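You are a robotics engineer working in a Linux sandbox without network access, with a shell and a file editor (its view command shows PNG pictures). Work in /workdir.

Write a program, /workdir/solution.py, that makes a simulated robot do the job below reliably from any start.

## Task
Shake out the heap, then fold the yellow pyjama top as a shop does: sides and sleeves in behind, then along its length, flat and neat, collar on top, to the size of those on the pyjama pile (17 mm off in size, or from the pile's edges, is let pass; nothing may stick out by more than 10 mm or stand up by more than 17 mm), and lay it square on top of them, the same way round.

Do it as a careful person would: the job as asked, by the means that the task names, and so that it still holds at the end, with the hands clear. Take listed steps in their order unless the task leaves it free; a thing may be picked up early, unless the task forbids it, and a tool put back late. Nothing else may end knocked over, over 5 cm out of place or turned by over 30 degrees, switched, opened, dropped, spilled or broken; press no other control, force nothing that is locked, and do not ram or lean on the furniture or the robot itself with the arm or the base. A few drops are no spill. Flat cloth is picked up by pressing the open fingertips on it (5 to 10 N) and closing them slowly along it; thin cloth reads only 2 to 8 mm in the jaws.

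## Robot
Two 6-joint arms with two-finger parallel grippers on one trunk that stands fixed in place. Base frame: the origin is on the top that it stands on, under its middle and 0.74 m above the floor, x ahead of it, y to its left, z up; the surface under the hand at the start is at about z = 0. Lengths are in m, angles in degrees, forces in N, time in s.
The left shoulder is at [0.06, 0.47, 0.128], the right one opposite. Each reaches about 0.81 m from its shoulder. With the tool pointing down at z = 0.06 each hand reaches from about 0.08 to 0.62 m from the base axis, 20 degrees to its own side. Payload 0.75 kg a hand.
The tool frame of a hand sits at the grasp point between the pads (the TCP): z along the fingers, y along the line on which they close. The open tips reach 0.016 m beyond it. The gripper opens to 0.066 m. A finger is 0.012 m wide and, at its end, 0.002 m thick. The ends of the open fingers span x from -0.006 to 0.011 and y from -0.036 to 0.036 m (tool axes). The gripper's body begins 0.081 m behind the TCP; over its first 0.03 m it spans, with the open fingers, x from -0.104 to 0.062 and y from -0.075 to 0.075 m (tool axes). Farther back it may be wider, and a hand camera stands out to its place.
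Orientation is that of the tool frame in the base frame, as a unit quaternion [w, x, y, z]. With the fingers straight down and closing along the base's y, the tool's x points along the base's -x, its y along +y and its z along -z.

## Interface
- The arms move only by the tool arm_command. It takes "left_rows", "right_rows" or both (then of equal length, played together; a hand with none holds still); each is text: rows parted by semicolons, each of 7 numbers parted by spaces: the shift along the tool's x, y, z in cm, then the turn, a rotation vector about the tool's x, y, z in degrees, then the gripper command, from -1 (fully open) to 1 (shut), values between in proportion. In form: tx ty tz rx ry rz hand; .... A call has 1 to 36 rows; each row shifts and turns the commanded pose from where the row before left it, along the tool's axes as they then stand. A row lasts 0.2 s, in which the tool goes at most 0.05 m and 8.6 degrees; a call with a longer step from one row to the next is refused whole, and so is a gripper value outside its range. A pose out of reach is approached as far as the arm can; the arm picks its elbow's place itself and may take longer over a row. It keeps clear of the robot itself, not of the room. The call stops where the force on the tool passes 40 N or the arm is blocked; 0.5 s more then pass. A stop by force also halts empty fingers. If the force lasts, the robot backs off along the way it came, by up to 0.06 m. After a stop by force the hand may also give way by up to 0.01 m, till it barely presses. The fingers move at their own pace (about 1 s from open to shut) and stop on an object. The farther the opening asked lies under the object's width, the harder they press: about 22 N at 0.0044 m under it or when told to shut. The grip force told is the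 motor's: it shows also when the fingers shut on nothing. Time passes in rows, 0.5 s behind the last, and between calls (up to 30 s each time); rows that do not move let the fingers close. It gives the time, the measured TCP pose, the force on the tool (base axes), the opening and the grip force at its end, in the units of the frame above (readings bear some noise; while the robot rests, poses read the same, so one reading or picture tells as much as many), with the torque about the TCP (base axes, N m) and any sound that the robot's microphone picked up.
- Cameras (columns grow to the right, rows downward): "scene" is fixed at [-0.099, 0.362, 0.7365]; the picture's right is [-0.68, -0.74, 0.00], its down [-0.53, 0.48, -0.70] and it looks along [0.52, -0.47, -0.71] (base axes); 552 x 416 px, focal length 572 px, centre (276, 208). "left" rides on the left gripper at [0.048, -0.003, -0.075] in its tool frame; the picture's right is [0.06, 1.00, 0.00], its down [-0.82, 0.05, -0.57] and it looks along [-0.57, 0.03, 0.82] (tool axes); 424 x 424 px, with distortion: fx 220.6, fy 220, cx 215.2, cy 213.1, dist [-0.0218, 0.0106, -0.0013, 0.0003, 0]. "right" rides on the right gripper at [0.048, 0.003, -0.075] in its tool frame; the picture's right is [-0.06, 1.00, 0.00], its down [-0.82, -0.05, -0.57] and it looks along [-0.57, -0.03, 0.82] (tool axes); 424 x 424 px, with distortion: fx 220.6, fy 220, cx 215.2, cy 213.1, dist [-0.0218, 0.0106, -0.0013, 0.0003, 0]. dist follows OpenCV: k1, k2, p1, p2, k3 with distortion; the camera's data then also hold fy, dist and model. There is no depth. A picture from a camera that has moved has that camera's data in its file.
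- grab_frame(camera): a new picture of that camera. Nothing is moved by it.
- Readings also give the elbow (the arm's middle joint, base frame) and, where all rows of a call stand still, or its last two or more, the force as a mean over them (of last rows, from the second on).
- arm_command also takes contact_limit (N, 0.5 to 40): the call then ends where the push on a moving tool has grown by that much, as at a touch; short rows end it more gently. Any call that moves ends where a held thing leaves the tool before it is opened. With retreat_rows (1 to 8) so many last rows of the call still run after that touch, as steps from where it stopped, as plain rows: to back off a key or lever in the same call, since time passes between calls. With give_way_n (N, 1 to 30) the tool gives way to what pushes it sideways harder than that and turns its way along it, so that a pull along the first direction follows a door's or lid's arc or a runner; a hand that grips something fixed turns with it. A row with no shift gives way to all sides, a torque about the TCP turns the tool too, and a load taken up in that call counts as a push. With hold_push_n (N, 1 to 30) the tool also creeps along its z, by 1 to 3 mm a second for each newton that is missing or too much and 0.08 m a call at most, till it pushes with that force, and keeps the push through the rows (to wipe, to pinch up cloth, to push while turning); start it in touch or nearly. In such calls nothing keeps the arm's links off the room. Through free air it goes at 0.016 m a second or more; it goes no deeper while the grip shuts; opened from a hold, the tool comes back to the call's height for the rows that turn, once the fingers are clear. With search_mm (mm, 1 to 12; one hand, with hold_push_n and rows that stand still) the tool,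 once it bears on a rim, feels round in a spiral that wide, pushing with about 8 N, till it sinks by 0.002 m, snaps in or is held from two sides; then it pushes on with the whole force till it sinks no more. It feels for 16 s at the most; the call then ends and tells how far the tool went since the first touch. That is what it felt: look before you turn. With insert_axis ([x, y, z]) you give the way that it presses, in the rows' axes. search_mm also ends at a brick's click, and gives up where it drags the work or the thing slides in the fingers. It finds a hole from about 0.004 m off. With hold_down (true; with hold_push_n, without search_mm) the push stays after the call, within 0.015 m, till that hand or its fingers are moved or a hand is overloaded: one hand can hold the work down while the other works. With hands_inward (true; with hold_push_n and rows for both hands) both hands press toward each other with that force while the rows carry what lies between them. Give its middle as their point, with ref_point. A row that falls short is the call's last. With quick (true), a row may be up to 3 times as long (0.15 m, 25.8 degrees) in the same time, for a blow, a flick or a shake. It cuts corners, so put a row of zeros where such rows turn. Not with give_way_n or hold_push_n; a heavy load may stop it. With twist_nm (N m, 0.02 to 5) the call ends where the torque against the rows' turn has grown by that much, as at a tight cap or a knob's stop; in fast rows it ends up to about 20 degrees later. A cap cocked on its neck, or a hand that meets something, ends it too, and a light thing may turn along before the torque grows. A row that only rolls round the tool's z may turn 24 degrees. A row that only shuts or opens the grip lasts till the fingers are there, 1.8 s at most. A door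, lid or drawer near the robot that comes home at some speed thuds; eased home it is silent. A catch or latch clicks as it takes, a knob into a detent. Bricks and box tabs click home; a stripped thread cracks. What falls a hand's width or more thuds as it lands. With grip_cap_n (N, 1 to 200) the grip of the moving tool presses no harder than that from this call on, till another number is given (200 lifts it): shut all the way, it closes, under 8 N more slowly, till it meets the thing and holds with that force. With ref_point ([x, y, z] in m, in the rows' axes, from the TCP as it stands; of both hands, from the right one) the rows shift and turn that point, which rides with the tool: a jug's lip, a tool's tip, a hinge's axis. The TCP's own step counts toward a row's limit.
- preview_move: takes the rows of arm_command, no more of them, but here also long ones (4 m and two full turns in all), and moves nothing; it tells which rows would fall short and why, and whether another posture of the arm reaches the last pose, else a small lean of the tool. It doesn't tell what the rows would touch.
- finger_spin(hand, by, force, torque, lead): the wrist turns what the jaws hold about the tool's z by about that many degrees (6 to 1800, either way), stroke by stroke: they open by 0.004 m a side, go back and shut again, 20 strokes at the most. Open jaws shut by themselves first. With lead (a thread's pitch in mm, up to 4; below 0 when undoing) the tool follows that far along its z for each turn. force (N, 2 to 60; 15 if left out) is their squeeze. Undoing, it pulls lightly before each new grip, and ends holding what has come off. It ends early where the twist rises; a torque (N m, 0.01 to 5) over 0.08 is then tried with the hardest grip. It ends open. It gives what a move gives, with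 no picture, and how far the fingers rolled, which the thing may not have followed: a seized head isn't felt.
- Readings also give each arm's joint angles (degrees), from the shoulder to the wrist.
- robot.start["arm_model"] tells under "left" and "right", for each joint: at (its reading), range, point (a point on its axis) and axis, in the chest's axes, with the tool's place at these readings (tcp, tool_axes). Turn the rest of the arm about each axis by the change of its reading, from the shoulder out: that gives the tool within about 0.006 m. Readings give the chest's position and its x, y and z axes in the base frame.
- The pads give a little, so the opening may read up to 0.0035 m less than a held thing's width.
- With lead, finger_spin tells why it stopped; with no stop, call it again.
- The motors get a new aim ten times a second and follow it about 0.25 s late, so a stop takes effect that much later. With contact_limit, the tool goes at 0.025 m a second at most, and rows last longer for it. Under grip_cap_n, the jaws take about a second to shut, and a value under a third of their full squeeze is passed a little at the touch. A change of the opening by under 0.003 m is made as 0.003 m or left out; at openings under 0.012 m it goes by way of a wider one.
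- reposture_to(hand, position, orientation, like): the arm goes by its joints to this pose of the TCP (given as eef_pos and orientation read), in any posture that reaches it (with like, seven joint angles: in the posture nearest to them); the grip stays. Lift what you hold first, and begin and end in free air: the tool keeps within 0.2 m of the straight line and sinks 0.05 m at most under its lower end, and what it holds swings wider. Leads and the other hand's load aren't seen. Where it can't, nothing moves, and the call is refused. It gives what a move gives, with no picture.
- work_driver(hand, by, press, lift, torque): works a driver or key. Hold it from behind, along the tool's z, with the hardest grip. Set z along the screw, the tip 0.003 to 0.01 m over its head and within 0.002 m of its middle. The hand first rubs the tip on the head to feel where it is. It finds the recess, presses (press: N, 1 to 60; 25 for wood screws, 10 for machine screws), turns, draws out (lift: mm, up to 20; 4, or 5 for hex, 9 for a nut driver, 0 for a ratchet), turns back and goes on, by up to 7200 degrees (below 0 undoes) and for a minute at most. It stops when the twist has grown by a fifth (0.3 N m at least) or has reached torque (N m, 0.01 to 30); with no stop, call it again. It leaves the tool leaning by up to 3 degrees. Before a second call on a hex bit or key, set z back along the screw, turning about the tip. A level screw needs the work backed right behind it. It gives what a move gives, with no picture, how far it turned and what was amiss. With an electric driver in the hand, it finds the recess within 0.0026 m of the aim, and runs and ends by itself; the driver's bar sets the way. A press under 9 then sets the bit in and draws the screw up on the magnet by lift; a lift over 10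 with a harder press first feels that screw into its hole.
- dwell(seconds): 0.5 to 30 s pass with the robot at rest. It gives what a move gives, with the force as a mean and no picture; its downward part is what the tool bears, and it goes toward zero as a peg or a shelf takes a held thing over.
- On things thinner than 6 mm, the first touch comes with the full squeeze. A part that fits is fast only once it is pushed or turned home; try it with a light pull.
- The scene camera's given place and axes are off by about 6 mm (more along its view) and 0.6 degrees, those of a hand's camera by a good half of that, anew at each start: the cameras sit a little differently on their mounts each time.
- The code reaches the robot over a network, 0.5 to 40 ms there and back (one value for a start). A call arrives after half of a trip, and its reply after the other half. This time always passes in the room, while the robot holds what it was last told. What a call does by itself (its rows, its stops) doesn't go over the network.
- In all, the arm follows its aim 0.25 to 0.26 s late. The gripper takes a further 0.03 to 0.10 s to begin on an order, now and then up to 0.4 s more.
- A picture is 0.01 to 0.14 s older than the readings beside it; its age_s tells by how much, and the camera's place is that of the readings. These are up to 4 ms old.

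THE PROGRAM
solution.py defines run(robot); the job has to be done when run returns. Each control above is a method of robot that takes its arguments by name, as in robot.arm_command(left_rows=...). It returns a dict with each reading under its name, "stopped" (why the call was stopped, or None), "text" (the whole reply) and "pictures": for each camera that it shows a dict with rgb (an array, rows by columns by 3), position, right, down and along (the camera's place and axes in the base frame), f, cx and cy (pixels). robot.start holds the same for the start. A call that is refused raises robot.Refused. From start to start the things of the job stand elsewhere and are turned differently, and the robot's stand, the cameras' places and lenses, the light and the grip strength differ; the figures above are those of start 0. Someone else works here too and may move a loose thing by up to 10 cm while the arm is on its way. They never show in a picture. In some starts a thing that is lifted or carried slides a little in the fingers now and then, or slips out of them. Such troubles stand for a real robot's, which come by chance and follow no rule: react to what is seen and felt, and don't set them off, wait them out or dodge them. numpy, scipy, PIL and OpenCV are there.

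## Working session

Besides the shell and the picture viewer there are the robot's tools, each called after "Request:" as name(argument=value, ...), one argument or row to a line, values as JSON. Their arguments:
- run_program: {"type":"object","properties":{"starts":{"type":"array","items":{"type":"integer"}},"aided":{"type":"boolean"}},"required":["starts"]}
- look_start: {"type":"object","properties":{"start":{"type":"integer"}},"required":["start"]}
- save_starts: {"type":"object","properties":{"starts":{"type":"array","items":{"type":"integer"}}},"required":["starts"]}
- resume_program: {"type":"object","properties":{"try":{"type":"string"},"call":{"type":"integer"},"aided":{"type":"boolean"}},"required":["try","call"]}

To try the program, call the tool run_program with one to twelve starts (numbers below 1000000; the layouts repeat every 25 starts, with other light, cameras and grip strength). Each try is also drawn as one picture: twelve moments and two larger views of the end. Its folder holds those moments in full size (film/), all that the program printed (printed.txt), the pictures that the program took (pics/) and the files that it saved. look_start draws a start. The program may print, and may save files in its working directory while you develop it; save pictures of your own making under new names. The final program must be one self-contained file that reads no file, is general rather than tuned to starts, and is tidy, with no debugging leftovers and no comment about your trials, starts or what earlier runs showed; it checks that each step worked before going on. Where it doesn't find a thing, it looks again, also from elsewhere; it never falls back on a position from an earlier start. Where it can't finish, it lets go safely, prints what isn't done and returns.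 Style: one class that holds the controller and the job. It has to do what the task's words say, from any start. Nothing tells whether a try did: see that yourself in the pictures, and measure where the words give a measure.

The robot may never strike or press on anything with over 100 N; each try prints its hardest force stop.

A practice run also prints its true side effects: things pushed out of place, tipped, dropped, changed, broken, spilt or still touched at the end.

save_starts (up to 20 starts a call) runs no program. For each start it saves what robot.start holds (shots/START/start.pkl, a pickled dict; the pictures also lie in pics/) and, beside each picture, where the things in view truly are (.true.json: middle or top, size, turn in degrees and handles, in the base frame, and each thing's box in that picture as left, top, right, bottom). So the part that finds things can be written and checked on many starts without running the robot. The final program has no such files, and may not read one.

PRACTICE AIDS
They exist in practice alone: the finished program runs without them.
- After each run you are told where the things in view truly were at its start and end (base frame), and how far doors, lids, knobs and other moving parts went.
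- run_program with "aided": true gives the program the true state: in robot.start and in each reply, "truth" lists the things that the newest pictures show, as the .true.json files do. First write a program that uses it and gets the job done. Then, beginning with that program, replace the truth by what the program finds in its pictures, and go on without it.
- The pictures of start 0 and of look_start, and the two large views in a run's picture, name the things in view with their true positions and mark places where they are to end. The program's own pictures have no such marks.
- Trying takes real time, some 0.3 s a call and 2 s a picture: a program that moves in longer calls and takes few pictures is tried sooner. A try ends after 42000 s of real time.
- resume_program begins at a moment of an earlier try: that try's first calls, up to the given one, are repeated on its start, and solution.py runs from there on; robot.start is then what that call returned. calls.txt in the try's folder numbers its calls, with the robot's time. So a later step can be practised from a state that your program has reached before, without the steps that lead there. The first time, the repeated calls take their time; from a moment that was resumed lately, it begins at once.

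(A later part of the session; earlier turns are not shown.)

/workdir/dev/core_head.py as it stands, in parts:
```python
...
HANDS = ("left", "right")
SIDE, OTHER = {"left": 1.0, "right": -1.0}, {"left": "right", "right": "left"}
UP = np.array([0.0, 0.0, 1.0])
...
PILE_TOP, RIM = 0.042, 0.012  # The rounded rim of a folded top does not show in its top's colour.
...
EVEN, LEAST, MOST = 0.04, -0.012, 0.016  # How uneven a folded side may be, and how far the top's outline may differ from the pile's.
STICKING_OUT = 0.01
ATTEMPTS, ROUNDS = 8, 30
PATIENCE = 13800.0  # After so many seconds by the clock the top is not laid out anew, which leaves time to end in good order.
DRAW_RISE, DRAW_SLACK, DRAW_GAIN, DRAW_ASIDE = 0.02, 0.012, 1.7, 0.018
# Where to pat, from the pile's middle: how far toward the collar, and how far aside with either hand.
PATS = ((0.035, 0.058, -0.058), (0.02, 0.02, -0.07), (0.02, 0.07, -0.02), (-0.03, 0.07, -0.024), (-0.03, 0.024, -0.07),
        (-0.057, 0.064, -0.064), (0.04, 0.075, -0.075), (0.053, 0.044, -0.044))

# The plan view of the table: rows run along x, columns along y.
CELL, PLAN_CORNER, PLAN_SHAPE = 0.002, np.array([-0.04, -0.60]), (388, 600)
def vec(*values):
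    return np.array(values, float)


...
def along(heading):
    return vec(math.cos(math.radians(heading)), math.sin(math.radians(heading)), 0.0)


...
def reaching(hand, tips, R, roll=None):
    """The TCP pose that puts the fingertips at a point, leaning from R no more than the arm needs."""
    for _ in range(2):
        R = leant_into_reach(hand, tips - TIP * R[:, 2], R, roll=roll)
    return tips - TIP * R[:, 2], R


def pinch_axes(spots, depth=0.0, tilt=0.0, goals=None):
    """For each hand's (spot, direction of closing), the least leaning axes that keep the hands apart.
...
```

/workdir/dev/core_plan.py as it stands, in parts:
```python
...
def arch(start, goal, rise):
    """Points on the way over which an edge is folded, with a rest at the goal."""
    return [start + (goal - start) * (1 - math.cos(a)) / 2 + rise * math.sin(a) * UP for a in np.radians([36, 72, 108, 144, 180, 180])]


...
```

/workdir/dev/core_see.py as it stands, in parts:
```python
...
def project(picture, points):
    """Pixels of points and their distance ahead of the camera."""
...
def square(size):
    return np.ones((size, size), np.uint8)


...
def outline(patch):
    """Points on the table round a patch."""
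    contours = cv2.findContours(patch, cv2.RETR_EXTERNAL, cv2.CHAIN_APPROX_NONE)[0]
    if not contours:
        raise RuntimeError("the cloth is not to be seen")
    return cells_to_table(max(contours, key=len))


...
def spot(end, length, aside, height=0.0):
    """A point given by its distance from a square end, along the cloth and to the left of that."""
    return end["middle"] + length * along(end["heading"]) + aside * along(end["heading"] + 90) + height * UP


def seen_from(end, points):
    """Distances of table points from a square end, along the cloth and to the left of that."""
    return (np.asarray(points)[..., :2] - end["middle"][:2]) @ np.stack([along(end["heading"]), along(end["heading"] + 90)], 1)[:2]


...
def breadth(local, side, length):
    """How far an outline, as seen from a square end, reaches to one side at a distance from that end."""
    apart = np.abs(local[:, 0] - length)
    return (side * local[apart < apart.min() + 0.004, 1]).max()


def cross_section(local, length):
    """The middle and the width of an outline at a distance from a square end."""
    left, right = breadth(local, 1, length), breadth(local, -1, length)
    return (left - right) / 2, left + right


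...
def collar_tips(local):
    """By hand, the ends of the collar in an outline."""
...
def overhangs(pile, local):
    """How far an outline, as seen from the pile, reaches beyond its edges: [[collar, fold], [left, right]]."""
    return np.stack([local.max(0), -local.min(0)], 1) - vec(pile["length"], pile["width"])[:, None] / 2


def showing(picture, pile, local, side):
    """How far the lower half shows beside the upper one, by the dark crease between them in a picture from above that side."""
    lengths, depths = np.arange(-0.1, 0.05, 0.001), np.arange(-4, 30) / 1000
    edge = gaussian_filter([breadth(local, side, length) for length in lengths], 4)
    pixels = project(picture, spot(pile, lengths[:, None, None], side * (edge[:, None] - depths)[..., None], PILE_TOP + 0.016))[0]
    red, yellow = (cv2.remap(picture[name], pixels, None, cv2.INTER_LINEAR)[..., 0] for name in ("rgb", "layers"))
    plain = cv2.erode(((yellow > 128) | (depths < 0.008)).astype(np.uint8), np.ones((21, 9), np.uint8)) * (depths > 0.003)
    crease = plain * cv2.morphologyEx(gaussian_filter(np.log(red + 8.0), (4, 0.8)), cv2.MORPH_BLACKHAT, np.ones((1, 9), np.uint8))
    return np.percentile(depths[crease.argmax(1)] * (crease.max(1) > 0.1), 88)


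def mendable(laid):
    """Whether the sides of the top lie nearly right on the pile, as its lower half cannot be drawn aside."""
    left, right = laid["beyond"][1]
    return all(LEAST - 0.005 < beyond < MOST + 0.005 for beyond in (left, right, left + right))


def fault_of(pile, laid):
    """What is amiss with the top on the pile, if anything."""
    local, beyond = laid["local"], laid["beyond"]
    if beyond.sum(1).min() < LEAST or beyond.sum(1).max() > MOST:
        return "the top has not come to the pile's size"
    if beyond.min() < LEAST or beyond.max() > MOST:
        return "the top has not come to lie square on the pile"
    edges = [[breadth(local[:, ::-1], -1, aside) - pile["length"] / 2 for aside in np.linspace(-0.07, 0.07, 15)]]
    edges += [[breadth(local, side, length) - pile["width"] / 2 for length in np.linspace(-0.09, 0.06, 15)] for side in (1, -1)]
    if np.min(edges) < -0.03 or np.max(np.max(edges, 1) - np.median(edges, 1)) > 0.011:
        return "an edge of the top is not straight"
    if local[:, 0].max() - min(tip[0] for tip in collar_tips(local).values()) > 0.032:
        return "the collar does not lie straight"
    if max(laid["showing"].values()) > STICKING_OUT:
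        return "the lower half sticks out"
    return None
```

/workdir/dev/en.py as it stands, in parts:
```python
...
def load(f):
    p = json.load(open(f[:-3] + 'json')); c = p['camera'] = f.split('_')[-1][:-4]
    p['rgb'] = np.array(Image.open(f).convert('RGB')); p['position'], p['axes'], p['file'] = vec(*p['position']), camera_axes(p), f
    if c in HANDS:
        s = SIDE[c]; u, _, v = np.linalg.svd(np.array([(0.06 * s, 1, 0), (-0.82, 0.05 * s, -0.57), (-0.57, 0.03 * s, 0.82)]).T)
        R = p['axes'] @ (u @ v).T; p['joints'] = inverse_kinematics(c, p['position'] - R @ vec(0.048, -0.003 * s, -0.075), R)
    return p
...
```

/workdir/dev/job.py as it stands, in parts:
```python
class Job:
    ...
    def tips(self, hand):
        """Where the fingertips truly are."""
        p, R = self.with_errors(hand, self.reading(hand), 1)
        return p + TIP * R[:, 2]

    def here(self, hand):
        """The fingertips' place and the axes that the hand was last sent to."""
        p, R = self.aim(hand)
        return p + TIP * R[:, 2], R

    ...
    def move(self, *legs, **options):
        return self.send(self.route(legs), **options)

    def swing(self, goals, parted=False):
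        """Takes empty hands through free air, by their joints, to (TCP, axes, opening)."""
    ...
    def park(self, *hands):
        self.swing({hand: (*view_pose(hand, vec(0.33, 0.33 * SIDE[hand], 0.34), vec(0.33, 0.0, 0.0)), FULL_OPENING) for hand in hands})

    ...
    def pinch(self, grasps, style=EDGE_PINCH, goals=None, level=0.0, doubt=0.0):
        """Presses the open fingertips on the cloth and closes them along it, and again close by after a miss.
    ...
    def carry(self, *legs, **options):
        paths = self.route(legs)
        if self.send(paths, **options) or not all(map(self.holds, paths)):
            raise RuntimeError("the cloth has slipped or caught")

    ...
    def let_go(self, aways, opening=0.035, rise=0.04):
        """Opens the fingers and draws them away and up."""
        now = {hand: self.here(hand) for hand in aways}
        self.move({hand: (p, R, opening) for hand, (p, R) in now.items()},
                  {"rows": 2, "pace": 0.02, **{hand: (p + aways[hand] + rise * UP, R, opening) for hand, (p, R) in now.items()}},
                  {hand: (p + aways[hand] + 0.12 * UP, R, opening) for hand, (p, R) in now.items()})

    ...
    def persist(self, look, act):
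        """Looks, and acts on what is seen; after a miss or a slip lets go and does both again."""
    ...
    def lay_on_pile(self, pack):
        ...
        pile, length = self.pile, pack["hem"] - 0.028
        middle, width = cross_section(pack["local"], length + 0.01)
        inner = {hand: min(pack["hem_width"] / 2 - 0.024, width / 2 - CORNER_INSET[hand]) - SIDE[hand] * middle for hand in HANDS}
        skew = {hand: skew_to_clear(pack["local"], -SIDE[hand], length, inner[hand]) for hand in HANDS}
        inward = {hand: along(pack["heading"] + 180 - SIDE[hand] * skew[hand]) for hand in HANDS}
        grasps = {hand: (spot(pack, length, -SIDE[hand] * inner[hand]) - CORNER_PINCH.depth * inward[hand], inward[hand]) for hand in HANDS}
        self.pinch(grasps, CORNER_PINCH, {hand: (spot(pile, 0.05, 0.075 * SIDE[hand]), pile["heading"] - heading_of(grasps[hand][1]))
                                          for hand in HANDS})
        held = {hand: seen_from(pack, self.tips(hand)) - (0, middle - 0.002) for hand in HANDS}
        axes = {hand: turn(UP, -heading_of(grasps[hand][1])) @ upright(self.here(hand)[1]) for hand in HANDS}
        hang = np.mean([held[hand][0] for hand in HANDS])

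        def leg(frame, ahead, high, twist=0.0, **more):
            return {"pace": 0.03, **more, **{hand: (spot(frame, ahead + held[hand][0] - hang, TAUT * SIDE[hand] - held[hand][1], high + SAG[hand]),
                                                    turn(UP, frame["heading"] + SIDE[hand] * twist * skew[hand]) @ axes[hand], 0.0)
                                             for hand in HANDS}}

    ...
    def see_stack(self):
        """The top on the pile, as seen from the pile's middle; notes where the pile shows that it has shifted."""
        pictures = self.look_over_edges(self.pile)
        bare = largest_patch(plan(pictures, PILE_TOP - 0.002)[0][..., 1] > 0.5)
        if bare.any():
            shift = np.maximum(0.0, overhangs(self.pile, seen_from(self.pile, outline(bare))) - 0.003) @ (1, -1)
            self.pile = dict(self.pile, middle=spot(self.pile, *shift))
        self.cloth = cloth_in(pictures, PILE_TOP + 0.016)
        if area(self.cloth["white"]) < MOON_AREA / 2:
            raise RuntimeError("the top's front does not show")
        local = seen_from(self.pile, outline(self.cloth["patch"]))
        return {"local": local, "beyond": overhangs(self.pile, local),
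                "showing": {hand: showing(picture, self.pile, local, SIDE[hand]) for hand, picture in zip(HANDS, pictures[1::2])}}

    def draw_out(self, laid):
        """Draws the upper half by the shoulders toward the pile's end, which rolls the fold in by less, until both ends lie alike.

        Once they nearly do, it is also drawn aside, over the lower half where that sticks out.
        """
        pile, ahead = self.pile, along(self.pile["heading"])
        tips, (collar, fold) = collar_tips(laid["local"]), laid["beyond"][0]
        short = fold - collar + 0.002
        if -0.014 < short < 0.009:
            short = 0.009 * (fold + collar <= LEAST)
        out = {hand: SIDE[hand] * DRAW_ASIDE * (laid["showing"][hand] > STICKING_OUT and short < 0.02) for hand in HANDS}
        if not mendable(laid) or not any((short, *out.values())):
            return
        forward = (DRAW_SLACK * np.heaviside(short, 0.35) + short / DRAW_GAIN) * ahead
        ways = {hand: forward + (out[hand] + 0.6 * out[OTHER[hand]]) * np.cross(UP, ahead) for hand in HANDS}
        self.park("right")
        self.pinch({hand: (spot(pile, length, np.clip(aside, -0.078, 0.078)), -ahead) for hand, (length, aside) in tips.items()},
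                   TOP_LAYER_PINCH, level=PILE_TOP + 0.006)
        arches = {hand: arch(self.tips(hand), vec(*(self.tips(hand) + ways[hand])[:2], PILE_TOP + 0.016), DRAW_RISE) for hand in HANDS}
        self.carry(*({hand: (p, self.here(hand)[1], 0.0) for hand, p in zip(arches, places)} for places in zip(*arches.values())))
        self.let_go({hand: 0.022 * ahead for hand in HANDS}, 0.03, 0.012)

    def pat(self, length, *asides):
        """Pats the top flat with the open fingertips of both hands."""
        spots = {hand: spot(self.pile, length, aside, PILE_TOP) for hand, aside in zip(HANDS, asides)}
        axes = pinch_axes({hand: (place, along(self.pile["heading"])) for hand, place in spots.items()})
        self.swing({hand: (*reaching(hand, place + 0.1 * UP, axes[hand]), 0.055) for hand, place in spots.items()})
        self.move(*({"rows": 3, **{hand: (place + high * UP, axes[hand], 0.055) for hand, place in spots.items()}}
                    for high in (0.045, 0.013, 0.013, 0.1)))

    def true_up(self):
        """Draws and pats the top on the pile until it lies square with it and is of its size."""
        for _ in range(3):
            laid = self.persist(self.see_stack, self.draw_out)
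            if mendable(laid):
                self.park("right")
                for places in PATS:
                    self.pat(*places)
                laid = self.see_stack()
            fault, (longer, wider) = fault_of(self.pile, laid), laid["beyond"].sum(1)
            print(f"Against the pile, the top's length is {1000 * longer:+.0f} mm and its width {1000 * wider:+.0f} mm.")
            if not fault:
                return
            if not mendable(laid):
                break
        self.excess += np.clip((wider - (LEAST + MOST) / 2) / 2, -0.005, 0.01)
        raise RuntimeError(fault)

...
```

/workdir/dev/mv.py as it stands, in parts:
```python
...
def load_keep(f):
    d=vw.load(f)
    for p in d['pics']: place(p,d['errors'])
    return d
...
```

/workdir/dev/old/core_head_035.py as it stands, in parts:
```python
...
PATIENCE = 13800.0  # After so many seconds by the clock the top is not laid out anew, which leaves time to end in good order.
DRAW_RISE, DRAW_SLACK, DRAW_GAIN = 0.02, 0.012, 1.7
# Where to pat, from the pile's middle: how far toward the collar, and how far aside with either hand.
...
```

```bash
cd /workdir/dev; for f in core_head core_cam core_see core_plan job; do cp $f.py old/${f}_036.py; done; python3 - <<'EOF'
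def sub(f, *pairs):
    s=open(f).read()
    for a,b in pairs:
        assert s.count(a)==1,(f,a)
        s=s.replace(a,b)
    open(f,'w').write(s)
s=open('core_see.py').read()
a=s.index('def showing('); b=s.index('def mendable(')
s=s[:a]+'''def shades(picture, pile, lengths, asides):
    """The logarithm of the brightness, and whether it is yellow cloth, on a grid over the top that lies on the pile."""
    pixels = project(picture, spot(pile, lengths[..., None], asides[..., None], PILE_TOP + 0.016))[0]
    red, yellow = (cv2.remap(picture[name], pixels, None, cv2.INTER_LINEAR)[..., 0] for name in ("rgb", "layers"))
    return np.log(red + 8.0), (yellow > 128).astype(np.uint8)


def showing(picture, pile, local, side):
    """How far the lower half shows beside the upper one, by the dark crease between them in a picture from above that side."""
    lengths, depths = np.arange(-0.1, 0.05, 0.001), np.arange(-4, 30) / 1000
    edge = gaussian_filter([breadth(local, side, length) for length in lengths], 4)
    shade, yellow = shades(picture, pile, lengths[:, None], side * (edge[:, None] - depths))
    plain = cv2.erode(yellow | (depths < 0.008), np.ones((21, 9), np.uint8)) * (depths > 0.003)
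    crease = plain * cv2.morphologyEx(gaussian_filter(shade, (4, 0.8)), cv2.MORPH_BLACKHAT, np.ones((1, 9), np.uint8))
    return np.percentile(depths[crease.argmax(1)] * (crease.max(1) > 0.1), 88)


def rucks(picture, pile, local):
    """The area of the dark creases that a picture shows in the shoulders, beside the collar."""
    lengths, asides = np.mgrid[0.025:0.1:0.001, -0.1:0.1:0.001]
    shade, yellow = shades(picture, pile, lengths, asides + cross_section(local, 0.03)[0])
    plain = cv2.erode(cv2.morphologyEx(yellow, cv2.MORPH_CLOSE, square(9)), square(11))
    crease = plain * cv2.morphologyEx(gaussian_filter(shade, 1), cv2.MORPH_BLACKHAT, square(11))
    return 1e-6 * np.sum((crease > 0.25) & (np.abs(lengths - 0.0625) < 0.0225) & (np.abs(np.abs(asides) - 0.0615) < 0.0135))


def way_aside(laid):
    """How far to the left the upper half should go: halfway to the pile's middle, and over what shows of the lower half."""
    left, right = laid["beyond"][1]
    return (right - left) / 4 + (laid["showing"]["left"] - laid["showing"]["right"]) / 2


'''+s[b:]
open('core_see.py','w').write(s)
sub('core_see.py',('    if local[:, 0].max() - min(tip[0] for tip in collar_tips(local).values()) > 0.032:','    if laid["rucked"]:'))
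sub('core_head.py',('STICKING_OUT = 0.01\n','STICKING_OUT, RUCK_AREA = 0.01, 60e-6\n'),
 ('DRAW_RISE, DRAW_SLACK, DRAW_GAIN, DRAW_ASIDE = 0.02, 0.012, 1.7, 0.018','DRAW_RISE, DRAW_SLACK, DRAW_GAIN = 0.02, 0.012, 1.7'),
 ('(0.053, 0.044, -0.044))\n','(0.053, 0.044, -0.044))\nSTROKE = (-0.02, 0.058, -0.058)\n'))
s=open('job.py').read()
a=s.index('        local = seen_from(self.pile, outline(self.cloth["patch"]))\n'); b=s.index('            fault, (longer, wider)')
s=s[:a]+'''        local = seen_from(self.pile, outline(self.cloth["patch"]))
        drooping = local[:, 0].max() - min(tip[0] for tip in collar_tips(local).values()) > 0.032
        return {"local": local, "beyond": overhangs(self.pile, local),
                "rucked": drooping or max(rucks(picture, self.pile, local) for picture in pictures[1:]) > RUCK_AREA,
                "showing": {hand: showing(picture, self.pile, local, SIDE[hand]) for hand, picture in zip(HANDS, pictures[1::2])}}

    def draw_out(self, laid):
        """Draws the upper half by the shoulders toward the pile's end, which rolls the fold in by less, until both ends lie alike.

        Letting go brushes the shoulders flat.
        """
        pile, ahead = self.pile, along(self.pile["heading"])
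        tips, (collar, fold) = collar_tips(laid["local"]), laid["beyond"][0]
        short = fold - collar + 0.002
        if -0.014 < short < 0.009:
            short = 0.009 * (fold + collar <= LEAST)
        if not mendable(laid) or not (short or laid["rucked"]):
            return
        way = (DRAW_SLACK * np.heaviside(short, 0.35) + short / DRAW_GAIN) * ahead
        self.park("right")
        self.pinch({hand: (spot(pile, length, np.clip(aside, -0.078, 0.078)), -ahead) for hand, (length, aside) in tips.items()},
                   TOP_LAYER_PINCH, level=PILE_TOP + 0.006)
        arches = {hand: arch(self.tips(hand), vec(*(self.tips(hand) + way)[:2], PILE_TOP + 0.016), DRAW_RISE) for hand in HANDS}
        self.carry(*({hand: (p, self.here(hand)[1], 0.0) for hand, p in zip(arches, places)} for places in zip(*arches.values())))
        self.let_go({hand: 0.022 * ahead for hand in HANDS}, 0.03, 0.012)

    def pat(self, length, *asides, drift=0.0):
        """Pats the top flat with the open fingertips of both hands; with a drift to the left, that strokes its upper half aside."""
        spots = {hand: spot(self.pile, length, aside, PILE_TOP) for hand, aside in zip(HANDS, asides)}
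        axes = pinch_axes({hand: (place, along(self.pile["heading"])) for hand, place in spots.items()})
        self.swing({hand: (*reaching(hand, place + 0.1 * UP, axes[hand]), 0.055) for hand, place in spots.items()})
        down, aside = 0.013 * UP, drift * along(self.pile["heading"] + 90)
        self.move(*({"rows": 3, **{hand: (place + shift, axes[hand], 0.055) for hand, place in spots.items()}}
                    for shift in [0.045 * UP, down, down] + [down + aside] * (3 if drift else 0) + [0.1 * UP + aside]))

    def smooth_down(self):
        """Pats the top all over, and strokes its upper half aside if it lies askew; returns how it lies then."""
        self.park("right")
        for places in PATS:
            self.pat(*places)
        laid = self.see_stack()
        way = way_aside(laid)
        if abs(way) < 0.0035:
            return laid
        self.park("right")
        self.pat(*STROKE, drift=math.copysign(min(0.005 + 1.3 * abs(way), 0.018), way))
        return self.see_stack()

    def true_up(self):
        """Draws and pats the top on the pile until it lies square with it and is of its size."""
        for _ in range(4):
            laid = self.persist(self.see_stack, self.draw_out)
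            if mendable(laid):
                laid = self.smooth_down()
'''+s[b:]
open('job.py','w').write(s)
sub('job.py',('(0, middle - 0.002)','(0, middle - 0.003)'))
EOF
cat tl.py | head -20; cat > cz5.py <<'EOF'
exec(open('/workdir/dev/mv.py').read().split("if __name__")[0])
D={**pickle.load(open('/tmp/cz_a.pkl','rb')),**pickle.load(open('/tmp/cz_b.pkl','rb'))}
for k,d in D.items():
    run,s,n=k.split('_')
    if run not in sys.argv[1].split(','): continue
    local,pile=d['local'],d['pile']; laid=dict(local=local,beyond=overhangs(pile,local),rucked=False)
    if not mendable(laid): continue
    P=load_keep(f'/workdir/runs/{run}_start{s}/k{int(n):03d}_laid.pkl')['pics']
    laid['showing']={h:showing(p,pile,local,SIDE[h]) for h,p in zip(HANDS,P[1::2])}
    r=[1e6*rucks(p,pile,local) for p in P[1:]]
    print('%4d'%max(r),k.ljust(12),'z%d'%(1000*d['z']),np.round(r),(1000*laid['beyond'][1]).round(),[round(1000*v) for v in laid['showing'].values()],'way %.1f'%(1000*way_aside(laid)),(fault_of(pile,laid) or 'OK')[-14:])
EOF
(python3 cz5.py 031,032,033 > /tmp/h1.txt & python3 cz5.py 034,036 > /tmp/h2.txt; wait); cat /tmp/h1.txt /tmp/h2.txt | sort -nr
```

```text
"""offline helpers"""
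import sys,glob,pickle,os,numpy as np,cv2,time
sys.path.insert(0,'/workdir/dev'); import vw
for _f in ('core_head','core_cam','core_see'): exec(open(f'/workdir/dev/{_f}.py').read())
def old_picture(f):
    d=vw.load(f); p=dict(d['pic']); p['camera']=d['cam']; p['axes']=camera_axes(p); p['position']=np.asarray(p['position'],float)
    if d['cam']!='scene': p['joints']=np.array(d['read'][d['cam']+'_joint angles'])[[0,1,3,4,5,6]]*JOINT_SIGN[d['cam']]
    p['tag']=d['tag']; p['truth']=d.get('truth'); return p
def place(p,errors):
    p['place'],p['view']=corrected_camera(p,errors[p['camera']]); p['layers']=colour_layers(p); return p
def mosaic(pics,height=0.003,up=2,box=(0.0,0.7,-0.55,0.45),power=3):
    """rgb mosaic, +x up, +y left"""
    x0,x1,y0,y1=box; res=CELL/up
    X,Y=np.meshgrid(np.arange(x1,x0,-res),np.arange(y1,y0,-res),indexing='ij'); P=np.stack([X,Y,np.full(X.shape,height)],-1)
    acc=np.zeros(X.shape+(3,),'f4'); W=np.zeros(X.shape,'f4')
    for p in pics:
        uv,d=project(p,P); ok=cv2.remap(p['layers'][...,3].copy(),uv,None,cv2.INTER_LINEAR)>252
        im=cv2.remap(p['rgb'],uv,None,cv2.INTER_CUBIC).astype('f4')
        m=(p['layers'][...,0]>204)&(p['layers'][...,3]>0)
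        g=np.array([175,135,60])/np.median(p['rgb'][m],0) if m.sum()>500 else 1.0
 283 031_147_25   z42 [ 40. 284.   0.] [ 6. -8.] [0, 9] way -7.9 he pile's size
 281 031_147_27   z42 [ 31. 282.   0.] [ 6. -8.] [0, 10] way -8.4 he pile's size
 239 032_178_24   z42 [172. 240.   0.] [-1.  3.] [0, 9] way -3.4 OK
 181 036_367_28   z45 [182.  55.  22.] [14. -3.] [8, 0] way -0.2 OK
 165 034_231_30   z30 [  0. 165.   2.] [ 14. -16.] [0, 0] way -7.7 re on the pile
 164 034_231_31   z29 [  0. 164.  10.] [ 14. -17.] [0, 0] way -7.7 re on the pile
 150 031_147_23   z48 [  9. 151.   0.] [ 6. -8.] [0, 9] way -7.9 he pile's size
 126 034_239_24   z40 [ 38. 118. 126.] [ 8. -5.] [21, 0] way 7.4 alf sticks out
 122 034_239_23   z41 [ 38. 122.  98.] [ 8. -5.] [22, 0] way 7.9 he pile's size
 122 032_176_91   z33 [  0. 122.   5.] [-11.  18.] [0, 17] way -1.2 re on the pile
 118 034_239_25   z31 [ 25. 119. 106.] [ 9. -5.] [20, 0] way 6.5 alf sticks out
 113 031_155_82   z36 [ 13. 114.  48.] [-7.  3.] [0, 0] way 2.4 he pile's size
 106 032_176_93   z33 [  3. 106.  11.] [-11.  18.] [0, 17] way -1.2 re on the pile
  99 031_161_27   z32 [ 0. 99.  0.] [12.  3.] [0, 24] way -14.1 alf sticks out
  99 031_155_22   z33 [ 10. 100.   4.] [-0.  1.] [0, 13] way -6.2 alf sticks out
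  94 033_215_24   z41 [ 0. 94. 62.] [-2.  8.] [0, 7] way -1.1 OK
  87 036_353_24   z48 [87. 23.  0.] [4. 2.] [0, 4] way -2.5 he pile's size
  85 032_176_95   z32 [ 3. 86. 15.] [-12.  19.] [0, 17] way -0.9 re on the pile
  75 032_194_107  z36 [ 0. 75. 27.] [ 7. -8.] [5, 5] way -3.6 OK
  74 032_175_30   z31 [ 2. 74. 14.] [ 9. -8.] [5, 0] way -1.9 he pile's size
  69 033_205_26   z34 [22. 69.  0.] [-1. 13.] [0, 10] way -1.4 s not straight
  59 032_187_22   z43 [59. 44.  0.] [13. -1.] [5, 12] way -6.9 alf sticks out
  54 033_211_25   z32 [26. 52. 54.] [ 8. -5.] [6, 6] way -3.3 OK
  54 033_205_24   z36 [11. 54.  0.] [-3. 13.] [0, 10] way -0.9 s not straight
  54 031_138_28   z33 [ 0. 55.  0.] [-3. 17.] [6, 0] way 8.0 re on the pile
  44 033_211_23   z37 [13. 45. 41.] [ 7. -5.] [6, 6] way -3.1 OK
  42 031_138_26   z33 [ 0. 43.  0.] [-2. 18.] [6, 0] way 8.0 re on the pile
  40 034_234_23   z28 [ 0. 40.  0.] [  6. -12.] [4, 0] way -2.5 OK
  37 034_242_23   z37 [38. 27. 36.] [-11.  15.] [0, 15] way -1.1 alf sticks out
  37 031_138_24   z33 [ 0. 38.  0.] [-2. 18.] [8, 0] way 8.9 he pile's size
  36 034_242_24   z36 [ 5. 31. 36.] [-10.  15.] [0, 15] way -1.4 alf sticks out
  35 034_242_25   z30 [ 0. 35.  2.] [-10.  15.] [0, 14] way -0.7 alf sticks out
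  35 034_234_22   z31 [ 0. 35.  0.] [  6. -12.] [4, 0] way -2.4 OK
  34 031_155_84   z36 [ 3.  3. 34.] [-6.  2.] [0, 0] way 1.9 he pile's size
  29 031_146_22   z32 [29. 19. 17.] [3. 4.] [0, 12] way -5.8 alf sticks out
  26 036_351_28   z31 [ 0. 26.  1.] [3. 4.] [0, 0] way 0.4 OK
  24 032_175_27   z30 [22. 24.  0.] [ 6. -8.] [5, 0] way -1.1 re on the pile
  23 034_234_24   z27 [ 0. 23.  3.] [  6. -11.] [0, 0] way -4.2 OK
  22 033_205_22   z36 [ 5. 22.  0.] [-3. 13.] [0, 9] way -0.3 s not straight
  21 032_195_22   z33 [ 0. 21.  0.] [5. 5.] [0, 10] way -5.0 re on the pile
  20 032_191_24   z34 [ 0. 20.  0.] [-1.  3.] [0, 12] way -5.2 alf sticks out
  18 031_158_71   z30 [18.  1.  0.] [-2.  5.] [0, 9] way -2.6 OK
  12 036_361_31   z30 [ 0. 12.  0.] [ 5. -1.] [0, 8] way -5.4 OK
   9 036_373_22   z32 [8. 9. 0.] [ 3. -1.] [0, 4] way -2.9 OK
   7 031_171_23   z31 [0. 7. 0.] [ 7. -0.] [5, 12] way -5.3 alf sticks out
   7 031_155_86   z36 [7. 0. 0.] [-6.  2.] [0, 0] way 1.9 he pile's size
   6 033_208_22   z32 [0. 6. 0.] [1. 9.] [0, 10] way -3.0 OK
   5 036_359_23   z31 [0. 5. 0.] [-3. -2.] [0, 0] way 0.3 he pile's size
   5 032_195_25   z33 [0. 5. 0.] [7. 6.] [0, 11] way -5.9 alf sticks out
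   3 033_222_23   z34 [3. 0. 0.] [ 7. -7.] [11, 0] way 2.0 alf sticks out
   3 032_175_96   z34 [0. 3. 0.] [-3. 13.] [4, 13] way -0.4 alf sticks out
   2 034_225_24   z33 [0. 2. 0.] [-8.  4.] [5, 0] way 5.4 he pile's size
   1 034_237_24   z33 [0. 1. 0.] [7. 3.] [0, 18] way -9.8 alf sticks out
   1 031_158_23   z34 [0. 1. 0.] [ 3. -4.] [0, 0] way -1.7 OK
   0 036_371_35   z28 [0. 0. 0.] [15. -3.] [0, 0] way -4.6 OK
   0 036_371_31   z30 [0. 0. 0.] [ 5. -2.] [0, 0] way -1.8 OK
   0 036_363_28   z32 [0. 0. 0.] [2. 5.] [0, 7] way -2.8 OK
   0 036_363_24   z31 [0. 0. 0.] [2. 3.] [0, 10] way -4.6 OK
   0 036_361_27   z30 [0. 0. 0.] [-3.  3.] [0, 0] way 1.5 OK
   0 036_359_30   z28 [0. 0. 0.] [-2. -6.] [0, 0] way -0.9 OK
   0 036_359_26   z31 [0. 0. 0.] [ 0. -9.] [0, 0] way -2.3 OK
   0 036_357_28   z27 [0. 0. 0.] [18. -4.] [4, 0] way -3.5 re on the pile
   0 036_357_26   z27 [0. 0. 0.] [18. -4.] [4, 0] way -3.5 re on the pile
   0 036_357_24   z29 [0. 0. 0.] [18. -4.] [4, 0] way -3.5 re on the pile
   0 036_353_30   z32 [0. 0. 0.] [9. 1.] [0, 0] way -2.1 OK
   0 036_353_26   z33 [0. 0. 0.] [5. 2.] [0, 4] way -2.7 OK
   0 036_351_24   z31 [0. 0. 0.] [6. 4.] [0, 4] way -2.4 OK
   0 034_249_25   z31 [0. 0. 0.] [ 5. -2.] [11, 0] way 3.8 alf sticks out
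   0 034_249_24   z32 [0. 0. 0.] [ 5. -2.] [12, 0] way 4.0 alf sticks out
   0 034_249_23   z33 [0. 0. 0.] [ 5. -2.] [13, 0] way 4.6 alf sticks out
   0 034_244_26   z29 [0. 0. 0.] [ 2. 10.] [0, 10] way -2.9 OK
   0 034_244_25   z29 [0. 0. 0.] [ 2. 11.] [6, 9] way 0.7 OK
   0 034_244_24   z33 [0. 0. 0.] [ 2. 11.] [7, 9] way 1.2 OK
   0 034_237_25   z31 [0. 0. 0.] [8. 3.] [0, 17] way -9.8 alf sticks out
   0 034_237_23   z36 [0. 0. 0.] [6. 2.] [0, 18] way -10.0 alf sticks out
   0 034_232_25   z31 [0. 0. 0.] [-10.  10.] [0, 9] way 0.6 OK
   0 034_232_24   z31 [0. 0. 0.] [-10.  10.] [6, 9] way 3.6 OK
   0 034_232_23   z34 [0. 0. 0.] [-11.  10.] [7, 9] way 4.2 OK
   0 034_228_31   z30 [0. 0. 0.] [ 1. -0.] [0, 0] way -0.4 OK
   0 034_228_30   z30 [0. 0. 0.] [ 2. -0.] [5, 0] way 1.8 OK
   0 034_228_29   z31 [0. 0. 0.] [ 2. -0.] [6, 0] way 2.6 s not straight
   0 034_228_27   z32 [0. 0. 0.] [ 2. -1.] [6, 0] way 2.4 s not straight
   0 034_228_26   z33 [0. 0. 0.] [2. 0.] [7, 0] way 3.2 he pile's size
   0 034_228_23   z32 [0. 0. 0.] [1. 1.] [8, 0] way 3.9 re on the pile
   0 034_228_22   z34 [0. 0. 0.] [0. 1.] [10, 0] way 5.3 re on the pile
   0 034_225_26   z28 [0. 0. 0.] [-7.  3.] [0, 0] way 2.5 OK
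   0 034_225_25   z28 [0. 0. 0.] [-8.  3.] [0, 0] way 2.8 OK
   0 033_221_22   z33 [0. 0. 0.] [ 6. -7.] [0, 0] way -3.2 OK
   0 033_218_22   z39 [0. 0. 0.] [ 15. -10.] [0, 14] way -13.3 alf sticks out
   0 033_213_24   z33 [0. 0. 0.] [ 2. -3.] [4, 0] way 0.7 OK
   0 033_204_24   z37 [0. 0. 0.] [11. -7.] [5, 9] way -6.4 OK
   0 033_202_22   z40 [0. 0. 0.] [ 2. -5.] [0, 0] way -1.6 OK
   0 032_199_112  z31 [0. 0. 0.] [2. 6.] [8, 10] way -0.1 OK
   0 032_189_23   z38 [0. 0. 0.] [ 7. -0.] [4, 8] way -3.8 OK
   0 032_185_23   z33 [0. 0. 0.] [ 10. -11.] [0, 0] way -5.4 OK
   0 032_181_23   z37 [0. 0. 0.] [ 7. -4.] [0, 0] way -2.8 OK
   0 032_176_28   z31 [0. 0. 0.] [17. -9.] [0, 13] way -12.9 re on the pile
   0 032_176_26   z32 [0. 0. 0.] [19. -9.] [0, 13] way -13.4 re on the pile
   0 032_176_24   z32 [0. 0. 0.] [19. -9.] [0, 13] way -13.4 re on the pile
   0 032_175_24   z34 [0. 0. 0.] [ 4. -7.] [5, 0] way -0.2 he pile's size
   0 031_173_22   z33 [0. 0. 0.] [1. 7.] [0, 10] way -3.5 OK
   0 031_165_23   z32 [0. 0. 0.] [4. 7.] [11, 0] way 6.3 alf sticks out
   0 031_152_22   z36 [0. 0. 0.] [2. 7.] [0, 10] way -3.7 OK
```

```bash
cd /workdir/dev; sed -i 's/RUCK_AREA = 0.01, 60e-6/RUCK_AREA = 0.01, 50e-6/; s/^PATIENCE = 13800.0/PATIENCE = 10200.0/' core_head.py; sed -i 's|(LEAST + MOST) / 2) / 2, -0.005, 0.01)|(LEAST + MOST) / 2) / 2, -0.005, 0.005)|' job.py; cat fk; cat /tmp/cl.py; cat tail.py; grep -n "showing\|see_stack\|rucks" fake*.py
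```

```text
#!/bin/bash
cd /workdir; python3 dev/fake2.py 0 1 2 3 4 5 6 7 8 9 10 11 12 > /tmp/a.txt 2>&1 & python3 dev/fake2.py 13 14 15 16 17 18 19 20 21 22 23 24 > /tmp/b.txt 2>&1; wait
cat /tmp/a.txt /tmp/b.txt | cut -c1-130 | uniq -w 25 | grep -v "Against the pile\|pretend\|^done\| real \|slipped or caught\.$" | paste -sd' ' | sed 's/releases [0-9]*/\n/g' | grep -n -v "^ *sim time [0-9]* $"
import sys,os
s=open('/workdir/dev/fake2.py').read()
s=s.replace("exec(src, ns);","exec(src.replace('job = Job(robot)','job = Dev(robot)')+'\\nclass Dev(Job): pass', ns);")
s=s.replace("spot(e, -0.1145, 0)[:2]","spot(e, -0.1145 - 0.012 * (s.releases < 12), float(os.environ.get('OFF', 0)) * (s.releases < 14))[:2]")
s=s.replace("    for n in sys.argv[1:]:","    ns['PATIENCE'] = float(os.environ.get('PAT', 1e4))\n    for n in sys.argv[1:]:")
exec(s)


def run(robot):
    job = Job(robot)
    try:
        job.work()
        print("The top lies folded on the pile.")
    except (RuntimeError, robot.Refused) as trouble:
        job.give_up()
        print(f"Not done: {job.undone}, and what follows it, since {trouble}.")
```

```bash
cd /workdir/dev; ./mk tail.py; cat > /tmp/cl2.py <<'EOF'
s=open('/tmp/cl.py').read()
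s=s.replace("exec(s)","""s=s.replace("    ns['PATIENCE']","    import random; ns['way_aside']=lambda laid: random.choice([-.01,.004,0.,.01]); _r=ns['rucks']; ns['rucks']=lambda *a: _r(*a)+1e-4*(random.random()<.15)\\n    ns['PATIENCE']")
exec(s)""")
exec(s)
EOF
cd /workdir; time (python3 /tmp/cl2.py 1 3 5 7 9 11 > /tmp/a.txt 2>&1 & python3 /tmp/cl2.py 15 17 19 21 23 24 > /tmp/b.txt 2>&1; wait); cat /tmp/a.txt /tmp/b.txt | cut -c1-150; python3 -m pyflakes solution.py 2>&1 | head; awk 'length>150' solution.py | wc -l; wc -l solution.py
```

```text
Against the pile, the top's length is -5 mm and its width -2 mm.
Against the pile, the top's length is -4 mm and its width -2 mm.
The top lies folded on the pile.
sim time 659 releases 12
Against the pile, the top's length is -5 mm and its width -2 mm.
Against the pile, the top's length is -5 mm and its width -2 mm.
The top lies folded on the pile.
sim time 632 releases 12
Against the pile, the top's length is -5 mm and its width -2 mm.
Against the pile, the top's length is -4 mm and its width -2 mm.
The top lies folded on the pile.
sim time 640 releases 12
Against the pile, the top's length is -5 mm and its width -2 mm.
Against the pile, the top's length is -3 mm and its width -1 mm.
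The top lies folded on the pile.
sim time 646 releases 12
Against the pile, the top's length is -4 mm and its width -2 mm.
Against the pile, the top's length is -4 mm and its width -2 mm.
Against the pile, the top's length is -4 mm and its width -2 mm.
The top lies folded on the pile.
sim time 746 releases 13
Against the pile, the top's length is -4 mm and its width -2 mm.
Against the pile, the top's length is -5 mm and its width -2 mm.
The top lies folded on the pile.
sim time 710 releases 12
Against the pile, the top's length is -5 mm and its width -2 mm.
Against the pile, the top's length is -4 mm and its width -2 mm.
Against the pile, the top's length is -4 mm and its width -2 mm.
The top lies folded on the pile.
sim time 717 releases 12
Against the pile, the top's length is -6 mm and its width -2 mm.
Against the pile, the top's length is -5 mm and its width -2 mm.
The top lies folded on the pile.
sim time 650 releases 12
Against the pile, the top's length is -4 mm and its width -2 mm.
Against the pile, the top's length is -4 mm and its width -2 mm.
The top lies folded on the pile.
sim time 648 releases 12
Against the pile, the top's length is -5 mm and its width -1 mm.
Against the pile, the top's length is -4 mm and its width -1 mm.
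Against the pile, the top's length is -4 mm and its width -1 mm.
The top lies folded on the pile.
sim time 799 releases 12
Against the pile, the top's length is -5 mm and its width -2 mm.
Against the pile, the top's length is -4 mm and its width -2 mm.
Against the pile, the top's length is -4 mm and its width -2 mm.
Against the pile, the top's length is -4 mm and its width -2 mm.
While laying the top on the pile, the collar does not lie straight: starting over.
Against the pile, the top's length is -5 mm and its width -2 mm.
Against the pile, the top's length is -5 mm and its width -2 mm.
Against the pile, the top's length is -5 mm and its width -2 mm.
The top lies folded on the pile.
sim time 1544 releases 23
Against the pile, the top's length is -4 mm and its width -2 mm.
Against the pile, the top's length is -4 mm and its width -2 mm.
The top lies folded on the pile.
sim time 660 releases 12
python3.13: No module named pyflakes
0
1624 solution.py
real	1m45.630s
user	2m57.917s
sys	0m12.122s
```

```bash
cd /workdir/dev; cp ../solution.py old/solution_037.py; for f in core_head core_cam core_see core_plan job; do cp $f.py old/${f}_037.py; done; grep -n "PATIENCE\|truth\|open(" ../solution.py
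```

```text
63:PATIENCE = 10200.0  # After so many seconds by the clock the top is not laid out anew, which leaves time to end in good order.
821:        self.undone, self.deadline = "shaking out the heap", time.time() + PATIENCE
1253:    def shake_open(self, patch, heading):
```

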